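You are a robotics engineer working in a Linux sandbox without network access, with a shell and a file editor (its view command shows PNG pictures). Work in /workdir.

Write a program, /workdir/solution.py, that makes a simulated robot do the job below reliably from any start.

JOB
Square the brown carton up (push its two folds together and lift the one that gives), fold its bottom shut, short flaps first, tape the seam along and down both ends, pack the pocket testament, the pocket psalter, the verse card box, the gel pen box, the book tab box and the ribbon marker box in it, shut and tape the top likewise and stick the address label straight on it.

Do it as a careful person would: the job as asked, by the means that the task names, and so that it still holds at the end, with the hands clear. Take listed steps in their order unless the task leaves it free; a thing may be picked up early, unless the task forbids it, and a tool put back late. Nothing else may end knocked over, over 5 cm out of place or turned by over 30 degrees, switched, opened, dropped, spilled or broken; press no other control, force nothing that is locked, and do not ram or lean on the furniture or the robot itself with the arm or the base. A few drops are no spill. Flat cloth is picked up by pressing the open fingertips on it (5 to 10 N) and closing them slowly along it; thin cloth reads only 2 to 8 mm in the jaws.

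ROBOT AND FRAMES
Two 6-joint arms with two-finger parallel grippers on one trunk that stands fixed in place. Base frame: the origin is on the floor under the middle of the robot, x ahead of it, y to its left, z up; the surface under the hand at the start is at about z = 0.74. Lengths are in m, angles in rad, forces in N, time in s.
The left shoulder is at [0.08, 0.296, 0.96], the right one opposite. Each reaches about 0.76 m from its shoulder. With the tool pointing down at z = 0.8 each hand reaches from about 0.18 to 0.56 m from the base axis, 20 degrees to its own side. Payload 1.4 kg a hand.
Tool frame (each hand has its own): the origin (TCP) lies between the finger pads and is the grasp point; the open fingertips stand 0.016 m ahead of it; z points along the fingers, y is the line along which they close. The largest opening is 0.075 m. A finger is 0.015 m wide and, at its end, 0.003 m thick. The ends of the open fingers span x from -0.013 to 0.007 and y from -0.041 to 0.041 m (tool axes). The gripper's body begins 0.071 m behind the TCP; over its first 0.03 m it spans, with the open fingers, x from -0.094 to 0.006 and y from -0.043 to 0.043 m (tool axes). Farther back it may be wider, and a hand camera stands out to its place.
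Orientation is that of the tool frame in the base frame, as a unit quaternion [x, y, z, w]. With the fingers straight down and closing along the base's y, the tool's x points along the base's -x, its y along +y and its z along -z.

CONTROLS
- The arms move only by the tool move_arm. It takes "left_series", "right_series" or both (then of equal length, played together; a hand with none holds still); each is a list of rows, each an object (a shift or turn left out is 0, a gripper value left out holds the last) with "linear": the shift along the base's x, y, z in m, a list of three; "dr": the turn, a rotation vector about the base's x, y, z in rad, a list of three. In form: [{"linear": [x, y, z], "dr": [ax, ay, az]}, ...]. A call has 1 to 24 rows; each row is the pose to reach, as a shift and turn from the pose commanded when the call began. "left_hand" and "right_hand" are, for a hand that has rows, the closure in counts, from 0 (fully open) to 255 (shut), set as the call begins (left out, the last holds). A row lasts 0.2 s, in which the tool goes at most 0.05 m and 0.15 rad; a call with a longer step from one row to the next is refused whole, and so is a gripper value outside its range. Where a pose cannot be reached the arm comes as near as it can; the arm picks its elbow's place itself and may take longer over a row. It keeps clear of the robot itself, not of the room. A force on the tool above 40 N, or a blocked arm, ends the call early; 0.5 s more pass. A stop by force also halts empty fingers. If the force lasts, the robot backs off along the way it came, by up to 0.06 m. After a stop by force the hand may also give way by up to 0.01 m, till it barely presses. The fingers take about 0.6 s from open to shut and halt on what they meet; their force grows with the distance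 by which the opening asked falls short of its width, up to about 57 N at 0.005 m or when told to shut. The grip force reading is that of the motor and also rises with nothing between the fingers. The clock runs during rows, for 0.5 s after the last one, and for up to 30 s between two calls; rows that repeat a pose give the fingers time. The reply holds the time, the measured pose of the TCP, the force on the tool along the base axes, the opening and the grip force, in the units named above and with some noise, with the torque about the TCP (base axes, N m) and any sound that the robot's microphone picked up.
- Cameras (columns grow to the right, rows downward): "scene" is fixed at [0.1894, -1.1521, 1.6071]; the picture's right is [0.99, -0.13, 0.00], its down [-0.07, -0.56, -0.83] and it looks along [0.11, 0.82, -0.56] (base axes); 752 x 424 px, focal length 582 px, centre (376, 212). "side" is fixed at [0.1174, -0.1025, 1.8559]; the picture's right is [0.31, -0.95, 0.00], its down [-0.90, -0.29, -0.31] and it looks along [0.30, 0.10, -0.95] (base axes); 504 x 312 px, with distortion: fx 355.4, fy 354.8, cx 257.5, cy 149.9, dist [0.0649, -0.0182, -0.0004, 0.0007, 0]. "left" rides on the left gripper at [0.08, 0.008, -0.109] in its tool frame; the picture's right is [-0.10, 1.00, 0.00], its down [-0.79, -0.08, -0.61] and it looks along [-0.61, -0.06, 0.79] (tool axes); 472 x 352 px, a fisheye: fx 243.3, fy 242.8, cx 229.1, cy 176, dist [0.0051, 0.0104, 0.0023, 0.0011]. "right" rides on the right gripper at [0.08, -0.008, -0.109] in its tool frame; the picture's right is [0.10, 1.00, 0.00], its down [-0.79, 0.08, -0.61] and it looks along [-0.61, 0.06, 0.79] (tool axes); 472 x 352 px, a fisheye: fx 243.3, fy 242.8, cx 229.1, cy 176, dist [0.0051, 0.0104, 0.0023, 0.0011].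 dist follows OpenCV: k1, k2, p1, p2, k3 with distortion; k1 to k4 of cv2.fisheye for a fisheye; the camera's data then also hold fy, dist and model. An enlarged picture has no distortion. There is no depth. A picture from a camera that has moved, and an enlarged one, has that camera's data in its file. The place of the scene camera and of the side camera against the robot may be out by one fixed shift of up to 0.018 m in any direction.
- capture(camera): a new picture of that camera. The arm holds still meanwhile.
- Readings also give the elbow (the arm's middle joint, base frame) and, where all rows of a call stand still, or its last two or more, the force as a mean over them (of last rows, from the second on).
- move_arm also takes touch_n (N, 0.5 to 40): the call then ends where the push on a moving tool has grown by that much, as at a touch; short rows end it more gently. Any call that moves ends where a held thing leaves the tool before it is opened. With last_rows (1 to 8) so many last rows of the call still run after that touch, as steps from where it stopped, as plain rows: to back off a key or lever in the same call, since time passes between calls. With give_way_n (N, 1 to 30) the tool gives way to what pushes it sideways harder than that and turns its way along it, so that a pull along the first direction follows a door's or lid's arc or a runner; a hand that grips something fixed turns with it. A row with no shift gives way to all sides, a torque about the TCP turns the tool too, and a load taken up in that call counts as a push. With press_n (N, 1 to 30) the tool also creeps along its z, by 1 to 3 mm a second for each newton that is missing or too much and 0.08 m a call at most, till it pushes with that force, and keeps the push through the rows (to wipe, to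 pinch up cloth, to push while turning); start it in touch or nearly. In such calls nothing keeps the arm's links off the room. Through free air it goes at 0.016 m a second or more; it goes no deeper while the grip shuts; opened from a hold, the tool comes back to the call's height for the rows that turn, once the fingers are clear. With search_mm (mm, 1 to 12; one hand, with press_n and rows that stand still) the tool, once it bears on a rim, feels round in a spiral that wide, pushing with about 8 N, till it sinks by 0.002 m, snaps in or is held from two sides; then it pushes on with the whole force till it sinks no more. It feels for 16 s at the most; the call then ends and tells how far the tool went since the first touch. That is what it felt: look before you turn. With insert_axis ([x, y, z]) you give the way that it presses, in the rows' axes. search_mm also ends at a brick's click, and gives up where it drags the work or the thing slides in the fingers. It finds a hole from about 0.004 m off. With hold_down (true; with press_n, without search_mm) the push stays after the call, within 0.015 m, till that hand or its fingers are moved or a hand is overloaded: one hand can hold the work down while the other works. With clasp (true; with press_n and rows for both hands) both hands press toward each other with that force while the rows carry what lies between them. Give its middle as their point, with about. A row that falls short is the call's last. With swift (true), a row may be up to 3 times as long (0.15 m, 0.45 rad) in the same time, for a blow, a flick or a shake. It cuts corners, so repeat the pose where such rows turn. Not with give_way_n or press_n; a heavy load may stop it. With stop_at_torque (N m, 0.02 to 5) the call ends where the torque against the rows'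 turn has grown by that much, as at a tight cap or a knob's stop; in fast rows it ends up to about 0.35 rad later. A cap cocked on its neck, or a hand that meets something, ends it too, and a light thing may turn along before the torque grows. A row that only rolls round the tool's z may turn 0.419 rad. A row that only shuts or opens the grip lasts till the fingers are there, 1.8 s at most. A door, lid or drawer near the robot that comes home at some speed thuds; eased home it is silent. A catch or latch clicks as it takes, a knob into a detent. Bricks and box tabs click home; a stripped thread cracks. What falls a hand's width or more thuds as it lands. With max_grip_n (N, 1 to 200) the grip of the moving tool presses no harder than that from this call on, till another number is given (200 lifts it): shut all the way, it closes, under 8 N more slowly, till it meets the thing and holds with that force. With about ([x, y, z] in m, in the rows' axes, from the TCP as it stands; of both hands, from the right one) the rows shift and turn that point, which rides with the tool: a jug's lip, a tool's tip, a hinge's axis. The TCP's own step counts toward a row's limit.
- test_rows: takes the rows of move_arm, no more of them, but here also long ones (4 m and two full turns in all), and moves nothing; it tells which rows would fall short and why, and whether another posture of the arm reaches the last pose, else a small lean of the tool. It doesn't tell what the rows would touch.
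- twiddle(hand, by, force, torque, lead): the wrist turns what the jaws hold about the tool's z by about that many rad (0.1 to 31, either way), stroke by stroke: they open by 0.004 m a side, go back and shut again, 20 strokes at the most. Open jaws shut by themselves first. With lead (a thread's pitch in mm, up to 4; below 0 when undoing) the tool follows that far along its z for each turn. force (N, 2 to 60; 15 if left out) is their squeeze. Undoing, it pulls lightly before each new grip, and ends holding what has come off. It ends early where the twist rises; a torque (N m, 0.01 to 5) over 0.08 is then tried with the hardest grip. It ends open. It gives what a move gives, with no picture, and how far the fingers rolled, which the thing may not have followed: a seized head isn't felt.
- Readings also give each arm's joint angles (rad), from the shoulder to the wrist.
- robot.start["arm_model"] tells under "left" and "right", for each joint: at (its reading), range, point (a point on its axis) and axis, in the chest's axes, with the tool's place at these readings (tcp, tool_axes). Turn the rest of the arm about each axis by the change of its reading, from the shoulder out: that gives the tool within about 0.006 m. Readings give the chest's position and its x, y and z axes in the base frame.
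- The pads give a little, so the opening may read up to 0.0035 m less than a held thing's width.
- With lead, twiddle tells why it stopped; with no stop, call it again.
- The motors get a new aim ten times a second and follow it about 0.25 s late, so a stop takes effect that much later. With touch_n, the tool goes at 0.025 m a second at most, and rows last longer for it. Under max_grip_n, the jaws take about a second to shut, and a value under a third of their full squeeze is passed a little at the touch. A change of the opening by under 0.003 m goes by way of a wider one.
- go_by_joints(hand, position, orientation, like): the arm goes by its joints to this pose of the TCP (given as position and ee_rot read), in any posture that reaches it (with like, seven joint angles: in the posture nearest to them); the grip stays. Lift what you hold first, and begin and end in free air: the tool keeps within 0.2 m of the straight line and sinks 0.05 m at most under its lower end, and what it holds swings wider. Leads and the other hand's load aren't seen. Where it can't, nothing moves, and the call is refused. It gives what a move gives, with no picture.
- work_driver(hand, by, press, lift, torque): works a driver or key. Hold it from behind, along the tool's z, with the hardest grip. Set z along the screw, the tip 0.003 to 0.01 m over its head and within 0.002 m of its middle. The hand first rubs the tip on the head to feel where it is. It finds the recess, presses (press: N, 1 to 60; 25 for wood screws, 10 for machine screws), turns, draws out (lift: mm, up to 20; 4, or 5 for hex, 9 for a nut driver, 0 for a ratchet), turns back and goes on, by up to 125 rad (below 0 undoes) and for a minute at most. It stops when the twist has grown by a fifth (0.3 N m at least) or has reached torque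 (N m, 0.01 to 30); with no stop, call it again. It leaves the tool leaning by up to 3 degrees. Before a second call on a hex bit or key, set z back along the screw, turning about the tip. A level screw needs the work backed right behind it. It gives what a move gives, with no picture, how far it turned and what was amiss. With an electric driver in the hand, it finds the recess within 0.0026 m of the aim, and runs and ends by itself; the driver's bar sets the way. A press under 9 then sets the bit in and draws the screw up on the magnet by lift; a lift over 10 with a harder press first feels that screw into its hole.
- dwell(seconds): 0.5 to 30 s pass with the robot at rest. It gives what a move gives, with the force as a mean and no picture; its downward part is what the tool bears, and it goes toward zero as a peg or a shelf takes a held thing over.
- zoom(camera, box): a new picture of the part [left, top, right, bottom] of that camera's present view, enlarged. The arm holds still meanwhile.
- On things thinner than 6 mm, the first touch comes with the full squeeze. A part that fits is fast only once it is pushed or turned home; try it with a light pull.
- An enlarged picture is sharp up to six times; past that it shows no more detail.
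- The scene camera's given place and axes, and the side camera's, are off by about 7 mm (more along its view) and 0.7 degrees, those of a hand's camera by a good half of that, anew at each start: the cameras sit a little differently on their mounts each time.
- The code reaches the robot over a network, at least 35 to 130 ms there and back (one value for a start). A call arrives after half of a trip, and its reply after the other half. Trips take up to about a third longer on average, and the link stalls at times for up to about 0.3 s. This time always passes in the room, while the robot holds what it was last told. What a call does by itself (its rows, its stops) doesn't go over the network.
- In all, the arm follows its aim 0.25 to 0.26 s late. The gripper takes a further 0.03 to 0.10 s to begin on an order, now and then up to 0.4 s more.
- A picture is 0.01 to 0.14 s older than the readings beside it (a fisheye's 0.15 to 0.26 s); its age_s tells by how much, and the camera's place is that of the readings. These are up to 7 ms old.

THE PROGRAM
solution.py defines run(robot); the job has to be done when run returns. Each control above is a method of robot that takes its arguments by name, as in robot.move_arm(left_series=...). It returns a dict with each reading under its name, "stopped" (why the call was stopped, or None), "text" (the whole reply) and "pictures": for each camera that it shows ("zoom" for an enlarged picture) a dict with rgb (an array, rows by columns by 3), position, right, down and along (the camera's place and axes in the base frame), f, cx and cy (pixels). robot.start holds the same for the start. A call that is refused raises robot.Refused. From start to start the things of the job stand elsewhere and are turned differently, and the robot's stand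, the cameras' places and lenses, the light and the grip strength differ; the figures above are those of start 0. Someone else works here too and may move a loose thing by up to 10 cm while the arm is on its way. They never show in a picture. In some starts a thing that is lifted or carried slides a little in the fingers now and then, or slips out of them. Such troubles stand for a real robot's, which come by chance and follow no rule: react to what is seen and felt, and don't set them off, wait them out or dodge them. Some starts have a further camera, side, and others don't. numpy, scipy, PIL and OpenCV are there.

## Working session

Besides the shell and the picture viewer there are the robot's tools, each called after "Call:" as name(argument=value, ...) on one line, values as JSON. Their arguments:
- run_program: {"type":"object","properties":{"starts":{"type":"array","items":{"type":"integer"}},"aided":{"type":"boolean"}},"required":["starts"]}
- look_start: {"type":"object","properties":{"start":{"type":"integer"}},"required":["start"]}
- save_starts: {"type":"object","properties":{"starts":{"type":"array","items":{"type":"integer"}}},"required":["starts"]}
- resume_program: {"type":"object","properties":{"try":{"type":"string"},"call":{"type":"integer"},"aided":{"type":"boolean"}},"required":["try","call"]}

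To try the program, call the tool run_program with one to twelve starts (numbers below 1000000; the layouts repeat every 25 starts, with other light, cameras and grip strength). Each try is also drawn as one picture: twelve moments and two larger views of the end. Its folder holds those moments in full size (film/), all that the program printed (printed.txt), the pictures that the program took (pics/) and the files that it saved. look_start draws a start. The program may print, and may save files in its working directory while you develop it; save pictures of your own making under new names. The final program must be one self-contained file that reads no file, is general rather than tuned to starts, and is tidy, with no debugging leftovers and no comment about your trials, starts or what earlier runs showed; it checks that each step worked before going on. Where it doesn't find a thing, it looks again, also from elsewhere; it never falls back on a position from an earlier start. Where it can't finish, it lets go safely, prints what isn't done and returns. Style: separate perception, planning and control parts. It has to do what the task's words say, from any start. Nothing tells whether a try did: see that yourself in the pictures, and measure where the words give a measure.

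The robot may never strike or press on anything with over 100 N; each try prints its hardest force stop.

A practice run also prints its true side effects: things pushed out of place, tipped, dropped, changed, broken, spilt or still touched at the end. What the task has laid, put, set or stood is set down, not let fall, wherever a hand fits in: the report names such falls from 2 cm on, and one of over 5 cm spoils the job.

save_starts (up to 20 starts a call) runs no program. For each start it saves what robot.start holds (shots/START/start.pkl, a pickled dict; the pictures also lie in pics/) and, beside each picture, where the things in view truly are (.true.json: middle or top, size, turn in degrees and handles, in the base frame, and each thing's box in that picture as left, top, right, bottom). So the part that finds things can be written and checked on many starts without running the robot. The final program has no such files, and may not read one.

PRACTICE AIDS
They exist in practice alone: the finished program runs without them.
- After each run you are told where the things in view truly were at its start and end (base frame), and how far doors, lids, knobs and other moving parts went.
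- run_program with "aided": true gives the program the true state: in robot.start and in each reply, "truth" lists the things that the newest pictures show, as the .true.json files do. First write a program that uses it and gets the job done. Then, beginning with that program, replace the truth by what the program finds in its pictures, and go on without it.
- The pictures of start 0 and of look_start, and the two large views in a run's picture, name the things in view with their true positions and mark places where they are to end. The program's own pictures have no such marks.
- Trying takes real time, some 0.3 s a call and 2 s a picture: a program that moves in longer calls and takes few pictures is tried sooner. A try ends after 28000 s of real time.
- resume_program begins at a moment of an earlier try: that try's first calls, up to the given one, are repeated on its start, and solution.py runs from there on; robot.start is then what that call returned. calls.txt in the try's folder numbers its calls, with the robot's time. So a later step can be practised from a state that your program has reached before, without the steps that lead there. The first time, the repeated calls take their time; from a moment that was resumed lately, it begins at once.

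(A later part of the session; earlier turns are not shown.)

```bash
cd /workdir; W=230 tools/lg 449 099 'step 14' 'zzzz' | grep -v 'plan look\|plan stand' | head -90
```

```text
== step 14 call 575 1188s cpu 99 tape the top
 *578 gun tilt 0/0 home -2,-7,0 true -1,-6,0 q .74 0s
 plan take_gun 1.49 .3s pitch=-9.68 rear=74.8 slide=.00497 lag=1.17 
 *581 stayed True q .80@3 0s
 #582 take_gun.lower r:e[1 1 1] F[0 0 2] | c[.485,-.037,.792] y-87.0 t90 bt=52 ft=52
 #583 None r:e[0 1 0] F[1 1 0] w=.0219 | c[.485,-.037,.792] y-87.0 t90 bt=52 ft=52
 #585 take_gun.swivel r:e[-8 0 -18] F[-2 0 -1] ROLL[87 -377 -90] t-4 d[8 4 1]T75 | c[.485,-.037,.792] y-87.0 t90 bt=52 ft=52
 #586 None r:e[-8 0 -18] F[1 -1 -1] w=.0218 ROLL[87 -377 -90] t-4 d[8 4 1]T75 | c[.485,-.037,.792] y-87.0 t90 bt=52 ft=52
 #587 take_gun.lift r:e[-9 0 -20] F[-4 0 -9] ROLL[71 -372 -47] t-3 d[9 5 -1]T78 | c[.485,-.037,.792] y-87.0 t90 bt=52 ft=52
 plan show_gun 2.90 .0s y=-.04 z=.095 tilt=40 
 *594 hold 147 -4 -19 true [3. -2. -2.] tilt 88/91 yaw 98/96.0 q .94@7 .94@6 .67 0s
 plan show_gun 4.25 .0s y=-.27 z=.03 tilt=40 
 plan tack 1.01 .0s hold_y=.08 hold_lean=40 start_y=0 run_tilt=45 
 *598 stayed True q .73@5 0s
 #599 tack.hold l:e[12 -21 20] F[-4 3 25] ROLL[5 -275 29] t39 d[-4 0 1]T89 | c[.485,-.036,.792] y-87.0 t90
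 #601 tack.near r:e[-4 -5 -18] F[3 0 -1] ROLL[4 -1 61] t45 d[-5 2 0]T89 | c[.485,-.036,.792] y-87.0 t90
 #602 tack.touch r:e[-2 0 -3] F[-3 0 -2] ROLL[3 -2 9] t45 d[-5 2 2]T90 R | c[.485,-.036,.792] y-87.0 t90
 #603 tack.press r:e[11 12 32] F[-1 -2 9] ROLL[4 -1 2] t45 d[-5 3 7]T90 R | c[.485,-.036,.792] y-87.0 t90
 #604 tack.roll 0 r:e[12 14 35] F[0 -1 11] ROLL[6 3 2] t45 d[-5 4 7]T90 | c[.485,-.036,.792] y-87.0 t90
 #605 tack.roll 1 r:e[6 16 26] F[1 3 8] ROLL[1 -24 2] t47 d[-6 5 7]T91 R | c[.485,-.036,.792] y-87.0 t90
 #606 tack.roll 2 r:e[0 17 20] F[-3 2 4] ROLL[0 -58 2] t47 d[-6 6 7]T91 R | c[.485,-.036,.792] y-87.0 t90
 #607 tack.roll 3 r:e[-2 18 16] F[-3 4 4] ROLL[1 -94 2] t47 d[-5 6 7]T91 R | c[.485,-.036,.792] y-87.0 t90
 #608 tack.over r:e[4 -7 -9] F[-2 5 -5] ROLL[7 -140 7] t56 d[-5 2 1]T88 R | c[.485,-.036,.792] y-87.0 t90
 #609 tack.hover l:e[2 -1 -1] F[5 -1 -1] ROLL[7 -140 7] t56 d[-4 2 1]T89 | c[.485,-.036,.792] y-87.0 t90
 plan strip_end 1.14 .0s lean=55 depth=.03 tilt=57 
 #612 strip_end.round r:e[4 -7 -9] F[0 0 -1] l:e[0 0 1] F[0 0 2] ROLL[6 -140 -21] t56 d[-5 2 1]T89 | c[.485,-.036,.792] y-87.0 t90
 #613 strip_end.near r:e[4 -8 -9] F[4 -5 -5] l:e[0 1 1] F[1 3 2] ROLL[6 -130 -22] t56 d[-4 0 1]T88 | c[.485,-.041,.792] y-88.0 t90
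 #614 strip_end.meet r:e[10 -16 -10] F[1 -5 -3] l:e[0 2 -1] F[-3 5 4] ROLL[4 -127 -21] t56 d[-4 -1 -1]T88 | c[.486,-.041,.792] y-88.0 t90
 #615 strip_end.set r:e[16 -23 -15] F[4 -6 -5] l:e[1 3 -4] F[3 6 -1] ROLL[0 -125 -13] t57 d[-2 -3 -2]T89 R | c[.485,-.042,.792] y-88.0 t90
 #616 strip_end.press r:e[22 -30 -18] F[-2 -8 -6] l:e[1 5 -6] F[-3 8 -1] ROLL[-1 -121 -10] t57 d[-2 -5 -5]T89 | c[.485,-.042,.792] y-88.0 t90
 #617 strip_end.down r:e[23 -30 -15] F[0 -9 -1] l:e[1 4 -6] F[0 9 -1] ROLL[3 -120 -52] t56 d[-2 -5 -4]T87 RSR | c[.485,-.042,.792] y-88.0 t90
 #618 strip_end.cut r:e[12 -27 -9] F[3 -8 -2] l:e[1 3 -3] F[-2 5 3] ROLL[9 -127 -50] t31 d[-1 -4 -1]T86 S | c[.486,-.042,.792] y-88.0 t90
 #619 strip_end.off r:e[-4 -5 -12] F[-3 2 -7] l:e[0 -1 -1] F[1 0 -1] ROLL[5 -169 -50] t34 d[-3 2 0]T89 | c[.484,-.039,.792] y-88.0 t90
 #620 strip_end.up r:e[1 -7 -10] F[-4 6 -7] ROLL[8 -164 30] t44 d[-3 1 0]T89 | c[.484,-.039,.792] y-88.0 t90
 plan show_gun 4.25 .0s y=-.27 z=.03 tilt=40 
 *628 carton 411,-35,3 t3 w88 90/90/90/90 true 1,4,0 t3 w89 90/90/90/90 q .78 .74 .78 .78 .78 .79 3s
 plan show_gun 3.08 .0s y=-.04 z=.095 tilt=40 
 *635 hold 147 -6 -21 true [5. 1. -1.] tilt 89/89 yaw 92/9.0 q .95@4 .86@3 .68 0s
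 plan show_gun 4.24 .0s y=-.27 z=.03 tilt=40 
 plan strip .78 7.9s hold_y=.08 hold_yaw=-45 hold_lean=73 tilt=11.7 run_tilt=44.9 near:arms[2]=.85 press:arms[0]=.78
 *640 stayed True q .67@1 0s
 #641 strip.hold l:e[36 -34 64] F[-4 3 20] ROLL[5 -275 29] t39 d[-6 -1 2]T89 | c[.484,-.039,.792] y-88.0 t90
 #643 strip.near r:e[-8 -8 -15] F[-1 -4 -4] ROLL[3 147 -44] t12 d[-6 2 1]T89 | c[.484,-.039,.792] y-88.0 t90
 #644 strip.meet r:e[-6 10 -8] F[2 10 -1] ROLL[6 112 -47] t10 d[-9 7 1]T89 | c[.484,-.039,.792] y-88.0 t90
 #645 strip.set r:e[-4 35 1] F[1 12 -3] ROLL[8 105 -46] t11 d[-10 11 3]T89 R | c[.484,-.039,.792] y-88.0 t90
 #646 strip.up r:e[-3 37 -1] F[-1 6 -7] ROLL[8 105 -11] t12 d[-10 11 2]T89 R | c[.484,-.039,.792] y-88.0 t90
 #647 strip.crest r:e[-7 -7 -16] F[3 6 0] ROLL[4 92 21] t12 d[-8 6 1]T89 | c[.484,-.04,.792] y-88.0 t90
 #648 strip.touch r:e[-4 -4 -5] F[-2 -2 -1] ROLL[-2 83 8] t10 d[-7 7 3]T90 R | c[.484,-.04,.792] y-88.0 t90
 #649 strip.press r:e[11 12 26] F[-2 -1 13] ROLL[4 82 4] t10 d[-7 8 7]T90 | c[.484,-.04,.792] y-88.0 t90
 #650 strip.roll 0 r:e[14 13 28] F[-3 -3 11] ROLL[11 85 3] t10 d[-7 8 8]T89 | c[.484,-.04,.792] y-88.0 t90
 #651 strip.roll 1 r:e[21 27 37] F[2 3 10] ROLL[6 36 1] t24 d[-5 9 10]T90 RR | c[.484,-.04,.792] y-88.0 t90
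 #652 strip.roll 2 r:e[18 19 35] F[1 3 9] ROLL[1 -32 0] t36 d[-5 6 9]T90 RR | c[.484,-.04,.792] y-88.0 t90
 #653 strip.roll 3 r:e[-2 18 17] F[3 -1 9] ROLL[0 -103 1] t47 d[-7 5 8]T90 RRR | c[.484,-.04,.792] y-88.0 t90
 #654 strip.over r:e[3 -8 -9] F[0 1 -1] ROLL[7 -147 6] t56 d[-6 0 2]T88 R | c[.484,-.04,.792] y-88.0 t90
 #655 strip.hover l:e[0 0 0] F[0 0 -7] ROLL[7 -147 5] t56 d[-6 0 2]T88 | c[.484,-.039,.792] y-88.0 t90
 plan strip_end 1.17 .0s lean=55 depth=.03 tilt=57 
 #658 strip_end.round r:e[2 -7 -8] F[0 -1 -1] l:e[-1 -1 1] F[-4 0 3] ROLL[5 -139 -20] t56 d[-6 -1 2]T88 | c[.484,-.039,.792] y-88.0 t90
 #659 strip_end.near r:e[3 -9 -10] F[4 -6 -4] l:e[0 -1 1] F[0 2 3] ROLL[6 -131 -23] t56 d[-6 -1 2]T88 | c[.484,-.039,.792] y-88.0 t90
 #660 strip_end.meet r:e[9 -16 -11] F[3 -6 -3] l:e[0 1 -1] F[-2 2 3] ROLL[5 -128 -21] t56 d[-6 -2 1]T88 | c[.484,-.04,.792] y-88.0 t90
 #661 strip_end.set r:e[16 -23 -15] F[-2 0 -5] l:e[1 2 -4] F[0 6 1] ROLL[1 -125 -13] t57 d[-6 -4 -1]T89 R | c[.484,-.04,.792] y-89.0 t90
 #662 strip_end.press r:e[22 -30 -19] F[4 -11 -4] l:e[2 4 -5] F[2 7 -2] ROLL[0 -122 -11] t57 d[-5 -6 -4]T88 | c[.484,-.04,.792] y-89.0 t90
 #663 strip_end.down r:e[23 -30 -16] F[-1 -9 -1] l:e[2 4 -5] F[3 7 -2] ROLL[4 -121 -52] t56 d[-4 -6 -3]T87 RSR | c[.484,-.04,.792] y-89.0 t90
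 #664 strip_end.cut r:e[11 -27 -12] F[0 -8 -6] l:e[1 2 -2] F[3 5 0] ROLL[9 -127 -51] t31 d[-3 -5 0]T86 S | c[.484,-.04,.792] y-89.0 t90
 #665 strip_end.off r:e[-3 -6 -11] F[-3 3 -4] l:e[1 -1 0] F[-1 0 -1] ROLL[7 -170 -49] t35 d[-4 0 2]T88 | c[.48,-.038,.792] y-89.0 t90
 #666 strip_end.up r:e[1 -7 -11] F[-1 3 -5] ROLL[7 -165 29] t44 d[-5 0 1]T88 | c[.48,-.038,.792] y-89.0 t90
 plan show_gun 4.24 .0s y=-.27 z=.03 tilt=40 
 *674 carton 408,-32,2 t3 w88 90/90/90/90 true 2,4,0 t3 w89 90/90/90/90 q .81 .81 .80 .79 .80 .79 2s
 *674 bare_parts set() q l=1 s=1 0s
 plan show_gun 3.09 .0s y=-.04 z=.095 tilt=40 
 *681 hold 146 -7 -20 true [5. 1. -1.] tilt 89/88 yaw 90/89.0 q .95@4 .89@6 .67 0s
 plan put_gun 1.61 .3s pitch=-25 rear=62.3 slide=.0214 lag=1.54 
 #684 put_gun.land r:e[-3 0 -7] F[-1 0 3] ROLL[105 -370 -93] t-4 d[-8 5 3]T63 | c[.48,-.038,.792] y-89.0 t90
 #685 None r:e[-3 0 -7] F[2 0 0] w=.0223 ROLL[106 -371 -92] t-4 d[-8 6 3]T63 | c[.48,-.038,.792] y-89.0 t90
 #687 put_gun.swivel r:e[16 -3 14] F[1 -1 0] ROLL[-416 -294 -127] t37 d[210 -21 25]T1 | c[.48,-.038,.792] y-89.0 t90
tape the top: stopped in row 12 (right hand): the force on the tool passed its limit at 45 N (the readings are from after the stop); the commanded pose is now the measured one
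 #689 None r:e[0 0 0] F[-3 0 1] w=.0218 ROLL[-416 -294 -127] t37 d[210 -21 25]T1 | c[.48,-.038,.792] y-89.0 t90
 plan show_gun 3.02 .0s y=-.04 z=.095 tilt=40 
 ?700 hold 146 -7 -20 true [-20. 141. -154.] tilt 89/80 yaw 93/-71.0 q .96@3 .82@1 .15 0s
 plan put_gun 1.10 .6s pitch=-7.33 rear=68.5 slide=.0298 lag=1.26 
 #702 put_gun.land r:e[-9 0 -19] F[0 1 0] ROLL[99 -368 -111] t-2 d[-51 11 206]T95 | c[.48,-.038,.792] y-89.0 t90
 #703 None r:e[-9 0 -18] F[-1 0 -3] w=.0222 ROLL[99 -367 -111] t-2 d[-51 11 205]T95 | c[.48,-.038,.792] y-89.0 t90
 #705 put_gun.swivel r:e[5 -1 2] F[4 -1 14] ROLL[-397 -297 -207] t15 d[205 -20 70]T6 | c[.48,-.038,.792] y-89.0 t90
 #706 None r:e[0 -1 0] F[0 0 2] w=.05 ROLL[-403 -297 -206] t16 d[208 -20 67]T0 | c[.48,-.038,.792] y-89.0 t90
 #707 put_gun.free r:e[-1 0 -2] F[0 0 -3] | c[.48,-.038,.792] y-89.0 t90
 *710 gun tilt 0/0 home 8,-3,0 true 1,-4,0 q .75 0s
 *716 carton 407,-38,2 t3 w88 90/90/90/90 true 1,-1,1 t3 w89 90/90/90/90 q .71 1s
 *719 bare_parts set() q s=1 r=1 0s
== step 15 call 719 1500s cpu 116 put the tape gun back
== step 16 call 719 1500s cpu 116 lay the label on
 *723 label -3,-4,0 q .67 0s
```

```bash
cd /workdir; W=260 tools/lg 449 099 'step 16' 'zzzz' | head -14; sed -n 684,690p runs/099_start449/calls.txt | cut -c1-250; W=200 tools/log 'plan put_gun' '' 099 | cut -c1-120; sed -n 1,95p src/54_plan_tape.py
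```

```text
== step 16 call 719 1500s cpu 116 lay the label on
 *723 label -3,-4,0 q .67 0s
 plan peel .59 1.6s pitch=44.2 yaw=0 enter:r.free[0]=.59(cam/stand)
 plan peel .90 1.7s pitch=47.7 yaw=2.6 
 *726 stayed True q .95@1 0s
 #727 peel.enter r:e[0 2 1] F[-1 1 2] | c[.48,-.038,.792] y-89.0 t90
 #728 None r:e[6 1 10] F[-9 -4 13] w=.0005 | c[.48,-.038,.792] y-89.0 t90
 #730 peel.peel r:e[-1 0 -2] F[1 0 -3] | c[.48,-.038,.792] y-89.0 t90
 *738 pinch 3.0 -> [.2 -7. 1.4] q .81@7 .80@3 .92 0s
 plan label -1.09 2.6s lean=4.4 forward=.0417 out:r.free[0]=-1.09(load/packed)
lay the label on: there is no room for the hands
 *750 pinch .0 -> [.2 -7.4 .9] q .81@6 .63@4 .93 0s
 plan label -1.10 2.6s lean=4.4 forward=-.138 out:r.free[0]=-1.10(load/packed)
lay the label on: there is no room for the hands
684 1433.9 s move_arm
685 1435.6 s move_arm
686 1441.0 s move_arm
687 1443.8 s move_arm
688 1445.4 s dwell
689 1447.2 s move_arm
690 1447.2 s zoom
 plan put_gun 1.05 .2s pitch=-6.62 rear=68.5 slide=0.0206 lag=1.12 
 plan put_gun 1.61 .3s pitch=-25 rear=62.3 slide=0.0214 lag=1.54 
 plan put_gun 1.10 .6s pitch=-7.33 rear=68.5 slide=0.0298 lag=1.26 
# ======================================================================================
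# Planning: the tape gun
# ======================================================================================

LEFT_END_PUSH, SEAM_PUSH, RIGHT_END_PUSH = 6.0, 12.0, 9.0      # the roller's, to make the tape stick
END_TILT = 57                       # of the gun, such that the blade stays off the right wall


def bearing_gun(world, gun, grip, force=(0, 0, 0), weight=GUN_WEIGHT):
    """What to aim at so that the held gun gets to a pose and its roller exerts the force."""
    arm, (roller, balance) = world.arms["right"], place(inverse(grip), [(0, 0, 0), GUN_BALANCE])
    return arm.pressing(arm.pressing(gun @ grip, (0, 0, weight), balance), force, roller)


def work_pitch(world):
    """The least pitch of the grip at which the roller comfortably reaches the left end wall."""
    for pitch in range(148, 169, 4):
        crest = rolling(replace(world, hold=(pitch,)), [(END_WALL + ROLLER, 0, 12, -3.5, 0)])
        if world.arms["right"].posture(crest.paths["right"])[1] > 0.27:
            break
    return pitch


def swivel(gun, hold, pitch, rear, slide, lag):
    """The tool's path from a grip on the lying gun to the hold, the roller's end on the table."""
    share, foot = np.linspace(0, 1, 20), at(ROLLER, 0, -GUN_HALF_WIDTH)
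    reared = gun @ at(slide * share) @ foot @ Ry(rear * share) @ inverse(foot)
    return reared @ gun_grip(pitch + (hold[0] - pitch) * share ** lag, hold[1], hold[2] * share)


SWIVEL_RANGES = dict(pitch=(20, -25, 35), rear=(66, 55, 78), slide=(0, -0.03, 0.08), lag=(1, 1, 1.8))


def plan_take_gun(world):
    """Grip the handle lightly and rear the gun up, so that it swivels to the working grip."""
    arm, hold = world.arms["right"], (work_pitch(world), 0, 0)
    work = dict(touch=("table",), ignore=("gun",))

    def build(**values):
        way = swivel(world.gun, hold, **values)
        return {"hover": Move({"right": at(z=0.06) @ way[0]}, opening={"right": 0.05}),
                "lower": Move({"right": way[0]}, 0.02, 1, touch=("table", "gun")),
                "swivel": Move({"right": arm.pressing(way[1:], (0, 0, GUN_WEIGHT / 2))}, 0.015, 2, **work),
                "lift": Move({"right": at(z=0.06) @ way[-1]}, 0.015, **work)}

    return Planner(world).tune(build, **SWIVEL_RANGES)


def plan_put_gun(world):
    """The reverse of taking it."""
    arm, grip = world.arms["right"], gun_grip(*world.hold)
    work = dict(touch=("table",))

    def build(**values):
        way = swivel(world.gun_home, world.hold, **values)[::-1]
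        return {"hover": Move({"right": bearing_gun(world, at(z=0.045) @ way[0] @ inverse(grip), grip)}),
                "land": Move({"right": way[0]}, 0.008, 2, **work),
                "swivel": Move({"right": arm.pressing(way, (0, 0, 1.5))}, 0.015, 2, **work),
                "free": Move({"right": at(z=0.06) @ way[-1]}, 0.03, opening={"right": 0.05}, **work)}

    return Planner(replace(world, load={})).tune(build, **SWIVEL_RANGES)


def plan_fetch_gun(world):
    """Lift the stray gun as it lies, gripped close to its balance, and lay it flat in its place."""
    near = ("table", "feeder", "carton")

    def tuned(flip):
        def build(pitch, along, yaw):
            grip = gun_grip(pitch, along) @ Rz(flip)
            home = world.gun_home @ shift(GUN_BALANCE) @ Rz(yaw) @ inverse(shift(GUN_BALANCE))
            carried = dict(touch=near, ignore=("gun",))
            return {"hover": Move({"right": at(z=0.02) @ world.gun @ at(z=0.04) @ grip}, opening={"right": 0.06}),
                    "lower": Move({"right": world.gun @ grip}, 0.01, 1, touch=(*near, "gun")),
                    "lift": Move({"right": bearing_gun(world, at(z=0.06) @ world.gun, grip)}, 0.012, **carried),
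                    "over": Move({"right": bearing_gun(world, at(z=0.06) @ home, grip)}, **carried),
                    "land": Move({"right": at(z=0.003) @ home @ grip}, 0.008, 2, **carried)}

        return Planner(world).tune(build, pitch=(15, -35, 45), along=(0.04, 0.02, 0.045), yaw=(0, -50, 50))

    return max(tuned(0), tuned(180), key=lambda plan: min(plan.room, 0.8) - abs(plan.values["yaw"]) / 100)


def rolling(world, stations, step=0.006, rest=0, beyond=0.004):
    """Lead the roller through stations (y, z, tilt, force y, force z) in the seam's plane.

    It is aimed a little beyond the seam, since the gun's weight and the push swing it toward the robot.
    """
    mouth, grip = world.carton.mouth, gun_grip(*world.hold)
    y, z, tilt, force_y, force_z = np.array(stations, float).T
    gun = mouth @ at(beyond - 0.0007 * force_z, y, z) @ Ry(90) @ Rz(tilt)
    force = rotate(mouth, vec(0, force_y, force_z))
    feel = {"right": Contact(origin(inverse(grip)), origin(gun[-1]), unit(force[-1]))} if force[-1].any() else {}
    return Move({"right": bearing_gun(world, gun, grip, force)}, step, rest, touch=("carton",),
                ignore=("packed",), feel=feel)
```

```bash
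cd /workdir; for d in runs/099_start*; do grep -h 'plan put_gun\|put_gun.swivel\|plan take_gun' $d/printed.txt $d/log.txt 2>/dev/null| cut -c1-88 | sed 's/ROLL.*//; s/plan //; s/ [0-9.]*s / /' | tr -d '\n' | sed 's/take_gun/\n T/g; s/put_gun.swivel//g; s/put_gun/P/g; s/rear=[^ ]* //g; s/slide=[^ ]* //g; s/lag=[^ ]* //g' | sed "s/^ T/${d#runs/099_start} T/" | cut -c1-190; done; echo; grep -n -B1 -A8 'def gun_grip' src/30_things.py;  grep -n -A16 'def obstacles' src/*.py; cat /tmp/dry.txt
```

```text
 
426 T 0.97 pitch=20  P 1.11 pitch=20   #281  r:e[ 5 -2  3] F[-4 -2  6]  
426 T 1.42 pitch=20  P 1.07 pitch=20   #639  r:e[ 5 -1  0] F[-6 -1  8] 
 
428 T 1.31 pitch=-11.3  P 1.70 pitch=-22.5   #288  r:e[ 5 -1  6] F[-6 -4 25]  
428 T 1.22 pitch=-4.43  P 1.76 pitch=-25   #645  r:e[15 -3  3] F[-9  1 34] 
 
430 T 1.71 pitch=20  P 3.44 pitch=20   #283  r:e[ 3 -2  2] F[-6  0  7]  
430 T 1.71 pitch=20  P 3.50 pitch=20   #676  r:e[ 3 -3  3] F[-4 -2  8] 
 
431 T 1.37 pitch=3.75  
431 T 1.16 pitch=5.42  P 2.46 pitch=-6.54   #301  r:e[ 4 -1  2] F[ 2 -1  7]  
431 T 1.16 pitch=5.09  P 2.30 pitch=-22.2   #674  r:e[4 0 7] F[-6 -4 23] 
 
434 T 1.26 pitch=20  P 1.97 pitch=20   #281  r:e[ 2 -3  3] F[-3 -1  7]  
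434 T 1.03 pitch=20  P 1.95 pitch=20   #638  r:e[ 4 -3  3] F[-4 -2  8] 
 
436 T 1.07 pitch=20  P 1.12 pitch=28.2   #280  r:e[ 4 -3  3] F[-4 -1  8]  
436 T 1.00 pitch=20  P 1.92 pitch=20   #670  r:e[ 5 -1  4] F[-2  0  9] 
 
439 T 1.09 pitch=-15.1  P 1.03 pitch=-0.766   #281  r:e[ 2 -2  0] F[-2 -2  9]  
439 T 1.11 pitch=0.536  P 1.52 pitch=-9.8   #667  r:e[ 6 -2 -1] F[-1 -2  5] 
 
440 T 1.41 pitch=-12.7  P 2.47 pitch=-5.3   #289  r:e[ 8 -1  1] F[-1  0  7]  
440 T 1.47 pitch=12.1  P 1.03 pitch=7.71   #676  r:e[ 0 -3  2] F[-4 -1  7] 
 
442 T 1.47 pitch=-3.45  P 1.17 pitch=-1.9   #303  r:e[4 0 1] F[-1 -1  6]  
442 T 1.69 pitch=-10.6  P 1.19 pitch=-13   #687  r:e[4 0 0] F[-2 -1  6] 
 
444 T 1.71 pitch=20  P 2.81 pitch=20   #280  r:e[ 4 -2  3] F[-3  0  7]  
444 T 1.71 pitch=20  P 2.94 pitch=20   #634  r:e[ 4 -2  3] F[-4 -2  7] 
 
447 T 1.71 pitch=20 
 
449 T 0.97 pitch=-4.68  P 1.05 pitch=-6.62   #290  r:e[ 5 -3  0] F[ 1 -1 10]  
449 T 1.49 pitch=-9.68  P 1.61 pitch=-25   #687  r:e[16 -3 14] F[ 1 -1  0]  P 1.10 pitch=-7.33   #705  r:e[ 5 -1  2] F[ 4 -1 14] 

114-
115:def gun_grip(pitch, along=0.0, across=0.0):
116-    """The tool in the gun's frame; at pitch 0 it points down on the lying gun."""
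117-    return at(GRIP_ALONG + along, GUN_HANDLE_Y, across) @ Ry(-pitch) @ DOWN
118-
119-
120-def gun_solids(gun, tape="tape"):
121-    return [Solid(gun @ at(-0.233, GUN_HANDLE_Y), vec(0.062, 0.011, 0.015), "red"),
122-            Solid(gun @ at(-0.1055, 0.0605), vec(0.053, 0.053, 0.024), tape, "drum"),
123-            Solid(gun @ at(-0.1055, 0.0605, 0.0245), vec(0.038, 0.038, 0.0005), "red", "drum"),
src/30_things.py:177:    def obstacles(self):
src/30_things.py-178-        groups = {name: item_solids(name, ground) for name, ground in self.items.items()}
src/30_things.py-179-        groups["table"], groups["fixed"] = self.fixed[:1], self.fixed[1:]
src/30_things.py-180-        groups["packed"] = [solid for name, berth in self.packed.items()
src/30_things.py-181-                            for solid in item_solids(name, self.carton.ground @ berth)]
src/30_things.py-182-        for name, state, solids in (("carton", self.carton, Carton.solids),
src/30_things.py-183-                                    ("gun", self.gun, gun_solids),
src/30_things.py-184-                                    ("feeder", self.feeder, feeder_solids)):
src/30_things.py-185-            if state is not None:
src/30_things.py-186-                groups[name] = solids(state)
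src/30_things.py-187-        return groups
```

```bash
cd /workdir; grep -h 'left the tool' runs/09*/printed.txt | cut -c1-260 | sort | uniq -c | sort -rn | head -8; ls runs/099_start436 | head -8; W=200 tools/lg 436 099 'left the tool' '== step' | grep -v 'plan look\|plan stand\|plan pick' | head -24;  W=200 tools/lg 440 099 'left the tool' '== step' | grep -v 'plan look\|plan stand\|plan pick' | head -12
```

```text
calls.txt
film
film.png
log.txt
pics
printed.txt
see_0062_calibrate.pkl
see_0065_find_gun.pkl
pack the goods: stopped in row 2 (left hand): the held thing left the tool; the commanded pose is now the measured one
 plan stow .54 2.0s y=-.0597 lean=12.1 entry_x=-.000425 entry_y=.00412 entry_lean=-1.03 free:l.work[0]=.54(finger/carton)
 #358 stow.enter l:e[0 0 2] F[0 0 2] | c[.506,.035,.792] y-86.0 t90
 #359 stow.land l:e[0 1 0] F[-4 2 3] | c[.506,.035,.792] y-86.0 t90
 #360 None l:e[0 1 0] F[2 0 0] w=.0624 | c[.506,.035,.792] y-86.0 t90
 #361 stow.free l:e[0 -1 0] F[-2 1 -3] | c[.506,.035,.792] y-86.0 t90
 *363 packed False q 0s
pack the goods: the pocket testament is not to be seen in the carton
 *375 carton 411,27,4 t3 w87 0/0/0/0 true 1,0,0 t3 w88 1/1/1/-0 q .76 1s
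 *382 packed False q 0s
 *385 item 380,322,4 true -1,1,0 q .98 0s
 *388 sights True true -1,1,0 q .50 0s
 #390 pick.lower l:e[-1 1 0] F[-1 -1 3] | c[.506,.035,.792] y-86.0 t90
 #391 None l:e[0 1 0] F[-1 -1 1] w=.0554 | c[.506,.035,.792] y-86.0 t90
 plan stow .57 2.0s y=-.0597 lean=12.2 entry_x=.00161 entry_y=.00829 entry_lean=-1.41 free:l.work[0]=.57(finger/carton)
 #395 stow.enter l:e[1 2 0] F[-1 1 2] | c[.506,.035,.792] y-86.0 t90
 #396 stow.land l:e[1 0 3] F[-5 4 4] | c[.506,.035,.792] y-86.0 t90
 #397 None l:e[1 0 2] F[-2 1 3] w=.0627 | c[.506,.035,.792] y-86.0 t90
 #398 stow.free l:e[-1 -1 -2] F[-1 1 -2] | c[.506,.035,.792] y-86.0 t90
 *400 packed True -27,-62,0 true 1,-3,-1 q 0s
 *406 carton 412,27,4 t3 w86 0/0/0/0 true 1,0,0 t3 w88 1/1/1/-0 q .77 1s
== step 8 call 406 881s cpu 70 pack the goods
pack the goods: stopped in row 9 (left hand): the held thing left the tool; the commanded pose is now the measured one
 plan stow .72 2.1s y=-.0597 lean=12.9 entry_x=-.00435 entry_y=.00591 entry_lean=5.33 free:l.work[0]=.72(finger/carton)
 #365 stow.enter l:e[-1 1 1] F[-8 4 2] | c[.509,.053,.792] y-8.0 t90
 #366 stow.land l:e[0 0 2] F[-1 0 2] | c[.508,.052,.792] y-8.0 t90
 #367 None l:e[-1 -1 1] F[-1 1 2] w=.063 | c[.508,.052,.792] y-8.0 t90
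 #368 stow.free l:e[1 0 -1] F[3 -3 0] | c[.508,.052,.792] y-8.0 t90
 *370 packed False q 0s
pack the goods: the pocket testament is not to be seen in the carton
 *381 carton 427,36,10 t3 w91 0/0/0/0 true 3,-1,1 t3 w90 1/-0/1/-2 q .75 1s
 *387 packed False q 0s
 *390 item 345,301,56 true 4,1,-4 q .67 0s
 *393 sights True true 3,8,3 q .55 0s
```

```bash
cd /workdir; grep -h -B4 -A3 'left the tool' runs/099_start436/log.txt runs/099_start440/log.txt runs/099_start431/log.txt | cut -c1-200; grep -l 'left the tool' runs/09[49]*/log.txt; grep -h 'left the tool' runs/0[89]*/log.txt | cut -c1-120 | sort | uniq -c
```

```text
  *347 sights True true -2,0,0 q 0.48 0s
 plan pick 1.75 0.0s pitch=35 roll=0 
  #349 pick.lower l:e[-1  0  1] F[-2  0  2]  | carton[0.506, 0.035, 0.792] y-86.0 t90 testament[0.4, 0.324, 0.752] y95.0 t0
  #350 None l:e[0 0 1] F[ 0 -1  0] w=0.0557  | carton[0.506, 0.035, 0.792] y-86.0 t90 testament[0.4, 0.324, 0.752] y95.0 t0
pack the goods: stopped in row 2 (left hand): the held thing left the tool; the commanded pose is now the measured one
 plan stow 0.54 2.0s y=-0.0597 lean=12.1 entry_x=-0.000425 entry_y=0.00412 entry_lean=-1.03 free:l.work[0]=0.54(finger/carton)
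  #358 stow.enter l:e[0 0 2] F[0 0 2]  | carton[0.506, 0.035, 0.792] y-86.0 t90 testament[0.399, 0.324, 0.752] y94.0 t0
  #359 stow.land l:e[0 1 0] F[-4  2  3]  | carton[0.506, 0.035, 0.792] y-86.0 t90 testament[0.399, 0.324, 0.752] y94.0 t0
--
 plan pick 1.75 0.0s pitch=35 roll=0 
  #356 pick.lower l:e[0 0 2] F[0 0 3]  | carton[0.51, 0.053, 0.792] y-81.0 t90 testament[0.282, 0.345, 0.752] y-15.0 t0
  #357 None l:e[0 0 1] F[1 0 0] w=0.0558  | carton[0.51, 0.053, 0.792] y-81.0 t90 testament[0.282, 0.345, 0.752] y-15.0 t0
 plan stow 0.71 5.7s y=-0.0578 lean=12.9 entry_x=-0.00694 entry_y=0.00546 entry_lean=3.19 free:l.work[0]=0.71(finger/carton)
pack the goods: stopped in row 9 (left hand): the held thing left the tool; the commanded pose is now the measured one
 plan stow 0.72 2.1s y=-0.0597 lean=12.9 entry_x=-0.00435 entry_y=0.00591 entry_lean=5.33 free:l.work[0]=0.72(finger/carton)
  #365 stow.enter l:e[-1  1  1] F[-8  4  2]  | carton[0.509, 0.053, 0.792] y-80.0 t90 testament[0.348, 0.302, 0.769] y-30.0 t24
  #366 stow.land l:e[0 0 2] F[-1  0  2]  | carton[0.508, 0.052, 0.792] y-80.0 t90 testament[0.348, 0.302, 0.769] y-30.0 t24
runs/094_start416/log.txt
runs/099_start436/log.txt
runs/099_start440/log.txt
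      1 pack the goods: stopped in row 2 (left hand): the held thing left the tool; the commanded pose is now the measured one
      2 pack the goods: stopped in row 9 (left hand): the held thing left the tool; the commanded pose is now the measured one
```

```bash
cd /workdir; sed -n 1,75p src/42_fitting.py; sed -n 44,66p src/30_things.py; grep -n -A22 'def plan_look' src/50_planning.py; cat /tmp/dry.txt
```

```text
def search(views, model, guess, reach, spin):
    """The pose on the table, near the guess, at which model(pose) best covers its colours."""
    rims = {}
    for solid in model(np.eye(4)):
        if solid.colour:
            u = np.linspace(-1, 1, 5)
            rim = UNIT_DRUM[30::4] if solid.form == "drum" else np.vstack(
                [vec(u, -1, 1), vec(u, 1, 1), vec([-1, 1], 0, 1)])
            inner = place(solid.pose, rim * np.maximum(solid.half - 0.002, 0))
            rims[solid.colour] = np.vstack([rims.get(solid.colour, np.zeros((0, 3))), inner])
    points = np.vstack(list(rims.values()))
    middle = points.mean(0) * (1, 1, 0)
    outward = 0.012 + 0.1 * norm(points - middle).max()

    def pose(trials):
        return guess @ shift(middle + trials * (1, 1, 0)) @ Rz(trials[..., 2]) @ shift(-middle)

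    def score(trials):
        total, poses = 0.0, pose(trials)
        for view in views:
            for colour, inner in rims.items():
                outer = inner + outward * unit((inner - inner.mean(0)) * (1, 1, 0))
                vote = (view.shade(colour) - 0.25) * view.clear
                total += (sample(vote, view.project(place(poses, inner))).sum(1)
                          - 0.5 * sample(view.shade(colour), view.project(place(poses, outer))).sum(1))
        return total

    random, limit = np.random.default_rng(0), np.array([reach, reach, spin])
    trials = random.uniform(-limit, limit, (1 + int(80 * reach), 1000, 3))
    leads = np.vstack(trials)[np.argsort(np.hstack([score(batch) for batch in trials]))[-50:]]
    for spread in (0.015, 0.01, 0.007, 0.005, 0.003, 0.002):
        steps = random.normal(0, spread * np.array([1, 1, 20 / outward]), (15, *leads.shape))
        trials = np.clip([leads, *(leads + steps)], -limit, limit)
        scores = score(np.vstack(trials)).reshape(len(trials), -1)
        leads = trials[scores.argmax(0), np.arange(len(leads))]
    return pose(leads[scores.max(0).argmax()])


# Points of a model's outline, as weights of its corners, with the edges found for them.
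Edges = namedtuple("Edges", "weights pixels normals sought")


def all_corners(solids):
    return np.concatenate([corners_of(solid) for solid in solids])


def outline(view, solids, colour):
    """The points at which that colour should end in the view, and the directions out of it."""
    corners = all_corners(solids)
    pixels, basis = view.project(corners), np.eye(len(corners))
    weights, normals, first = [], [], 0
    for solid in solids:
        own = first + np.arange(len(corners_of(solid)))
        first = own[-1] + 1
        if solid.colour != colour:
            continue
        if solid.form == "sheet":       # its rim is dark, so only the face in view counts
            own = own[4:] if place(inverse(solid.pose), [origin(view.pose)])[0, 2] > 0 else own[:4]
        ring = own[cv2.convexHull(np.float32(pixels[own]), returnPoints=False)[:, 0]]
        for a, b in zip(ring, np.roll(ring, -1)):
            count = int(min(norm(pixels[b] - pixels[a]) / 5 + 0.5, norm(corners[b] - corners[a]) / 0.005))
            share = (np.arange(count)[:, None] + 0.5) / max(count, 1)
            weights.append((1 - share) * basis[a] + share * basis[b])
            normals.append(np.tile(unit(pixels[b] - pixels[a])[::-1] * (1, -1), (count, 1)))
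    weights, normals = np.vstack(weights), np.vstack(normals)
    probes = view.project(weights @ corners)[None] + np.array([-5, 2, 4, 7])[:, None, None] * normals
    faces = [s._replace(half=s.half * (1, 1, s.form != "sheet")) for s in solids if s.colour == colour]
    free = (sample(view.mask(faces), probes[2:]).max(0) < 0.5) & (sample(view.clear, probes).min(0) > 0.5)
    return weights[free], normals[free]


def find_edges(view, solids, reach):
    """Look across the model's outline, up to reach pixels far, for where its colours do end."""
    corners, found, sought = all_corners(solids), [], 0
    across = np.arange(-reach - 4, reach + 4.1, 0.5)
    """

    ground: np.ndarray
    tumbles: int = 0
    wall: float = FLAT
    bottom: tuple = (0, 0, 0, 0)
    top: tuple = (0, 0, 0, 0)

    @property
    def middle(self):
        """The level frame in the middle of the squared carton."""
        lying = HALF_WIDTH + BOARD / 2
        heights = (lying, LONG_HINGE + FLAP, lying, LONG_HINGE + BOARD / 2 + 0.0005)
        return self.ground @ at(z=heights[self.tumbles])

    @property
    def mouth(self):
        """The level frame on the middle of the upper end's seam."""
        return self.middle @ at(z=LONG_HINGE + BOARD / 2)

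    @property
    def loose(self):
        """Whether it is still an open tube, which can be bent out of square."""
187:def plan_look(world, hand, target, distance, tilt, swing=0.0, roll=0.0):
188-    """Aim a hand's camera at a point, tilted from the vertical and swung out of the arm's plane."""
189-    facing = shift(target) @ Rz(bearing(world, hand, target))
190-    opening = {} if hand in world.load else {hand: FULL_OPENING}
191-
192-    def build(distance, tilt, swing, roll):
193-        gaze = facing @ Rz(swing) @ Ry(-tilt) @ DOWN @ at(z=-distance) @ Rz(roll)
194-        return {"hover": Move({hand: gaze @ inverse(GAZE)}, opening=opening)}
195-
196-    return Planner(world).tune(build, distance=(distance, distance - 0.06, distance + 0.1),
197-                               tilt=(tilt, tilt - 35, tilt + 35), swing=(swing, swing - 35, swing + 35),
198-                               roll=(roll, roll - 30, roll + 30))
199-
200-
201-def plan_stand_back(world, hand):
202-    """Take a hand away from the carton; an empty one faces it from there."""
203-    if hand == "right" and world.hold is not None:
204-        return plan_show_gun(world, -0.27, 0.03)
205-    return plan_look(world, hand, origin(world.carton.middle), 0.42, 48, 15 * (hand == "right"))
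206-
207-
208-# Distance, tilt, swing and roll of the left hand's looks at the flat carton that together
209-# reveal the arm's errors; the right hand's are their mirror images.
```

```bash
cd /workdir; grep -A22 '^def coverage' src/42_fitting.py; grep -A8 '^def agreement' src/42_fitting.py; sed -n 1,27p src/30_things.py; sleep 100; cat /tmp/dry.txt
```

```text
def coverage(views, solids):
    """The solid angles of the solids' pictures that have their colour, and that have not."""
    areas = np.zeros(2)
    for view in views:
        for colour in {solid.colour for solid in solids} - {None}:
            mask = view.mask([solid for solid in solids if solid.colour == colour]) * view.clear
            right = (mask * view.shade(colour)).sum()
            areas += np.array([right, mask.sum() - right]) / view.focal ** 2
    return areas


def agreement(views, solids):
    return coverage(views, solids) @ (1, -1)


def fit_carton(views, guess, reach):
    """The carton's pose and angles near those guessed, and how well they fit."""
    ground = search(views, lambda ground: replace(guess, ground=ground).solids(), guess.ground, reach, 15 + 250 * reach)

    def varied(x):
        carton = replace(guess, ground=nudged(ground, x), wall=guess.wall + x[3])
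        return carton.with_upper_flaps(*np.minimum(carton.upper_flaps + x[4:], 95)) if len(x) > 4 else carton

def agreement(views, solids):
    return coverage(views, solids) @ (1, -1)


def fit_carton(views, guess, reach):
    """The carton's pose and angles near those guessed, and how well they fit."""
    ground = search(views, lambda ground: replace(guess, ground=ground).solids(), guess.ground, reach, 15 + 250 * reach)

    def varied(x):
# ======================================================================================
# Models: the things of the job
# ======================================================================================

# A convex part of a thing; its form is "box", "drum" (round about z) or "sheet" (thin in z).
Solid = namedtuple("Solid", "pose half colour form", defaults=(None, "box"))

UNIT_BOX = np.array([(x, y, z) for z in (-1, 1) for x in (-1, 1) for y in (-1, 1)], float)
UNIT_DRUM = np.array([(cos(a), sin(a), z) for z in (-1, 1) for a in range(0, 360, 12)])


def corners_of(solid):
    return place(solid.pose, solid.half * (UNIT_DRUM if solid.form == "drum" else UNIT_BOX))


def moved(T, solids):
    return [solid._replace(pose=T @ solid.pose) for solid in solids]


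BOARD = 0.0033
HALF_LENGTH, HALF_WIDTH = 0.1117, 0.0767        # to the middle of the walls' board
END_WALL = HALF_LENGTH + BOARD / 2
LONG_HINGE, SHORT_HINGE = 0.051, 0.0475         # flap hinges, from half the carton's height
FLAP = 0.075
FLAT = 2.3                                      # the wall angle of the carton as it comes

# Length, width, height and colour of what is to be packed.
2 [0.424 0.054] drag85 label3.open:arms=0.31 ABABAB
11 [0.487 0.12 ] long_flaps1.hover:r.joint=-1.14 label3.open:arms=0.31 ABABAB
16 [ 0.485 -0.019] carry0.near:r.free=0.19(body/gun) drag85 drag135 label3.open:arms=0.31 ABABAB
18 [ 0.41 -0.04] crack0.brace:l.free=0.33(finger/testament) drag85 drag185 label3.open:arms=0.31 ABABAB
22 [ 0.498 -0.058] long_flaps1.hover:r.joint=-0.08 drag110 drag85 label3.open:arms=0.31 ABABAB
```

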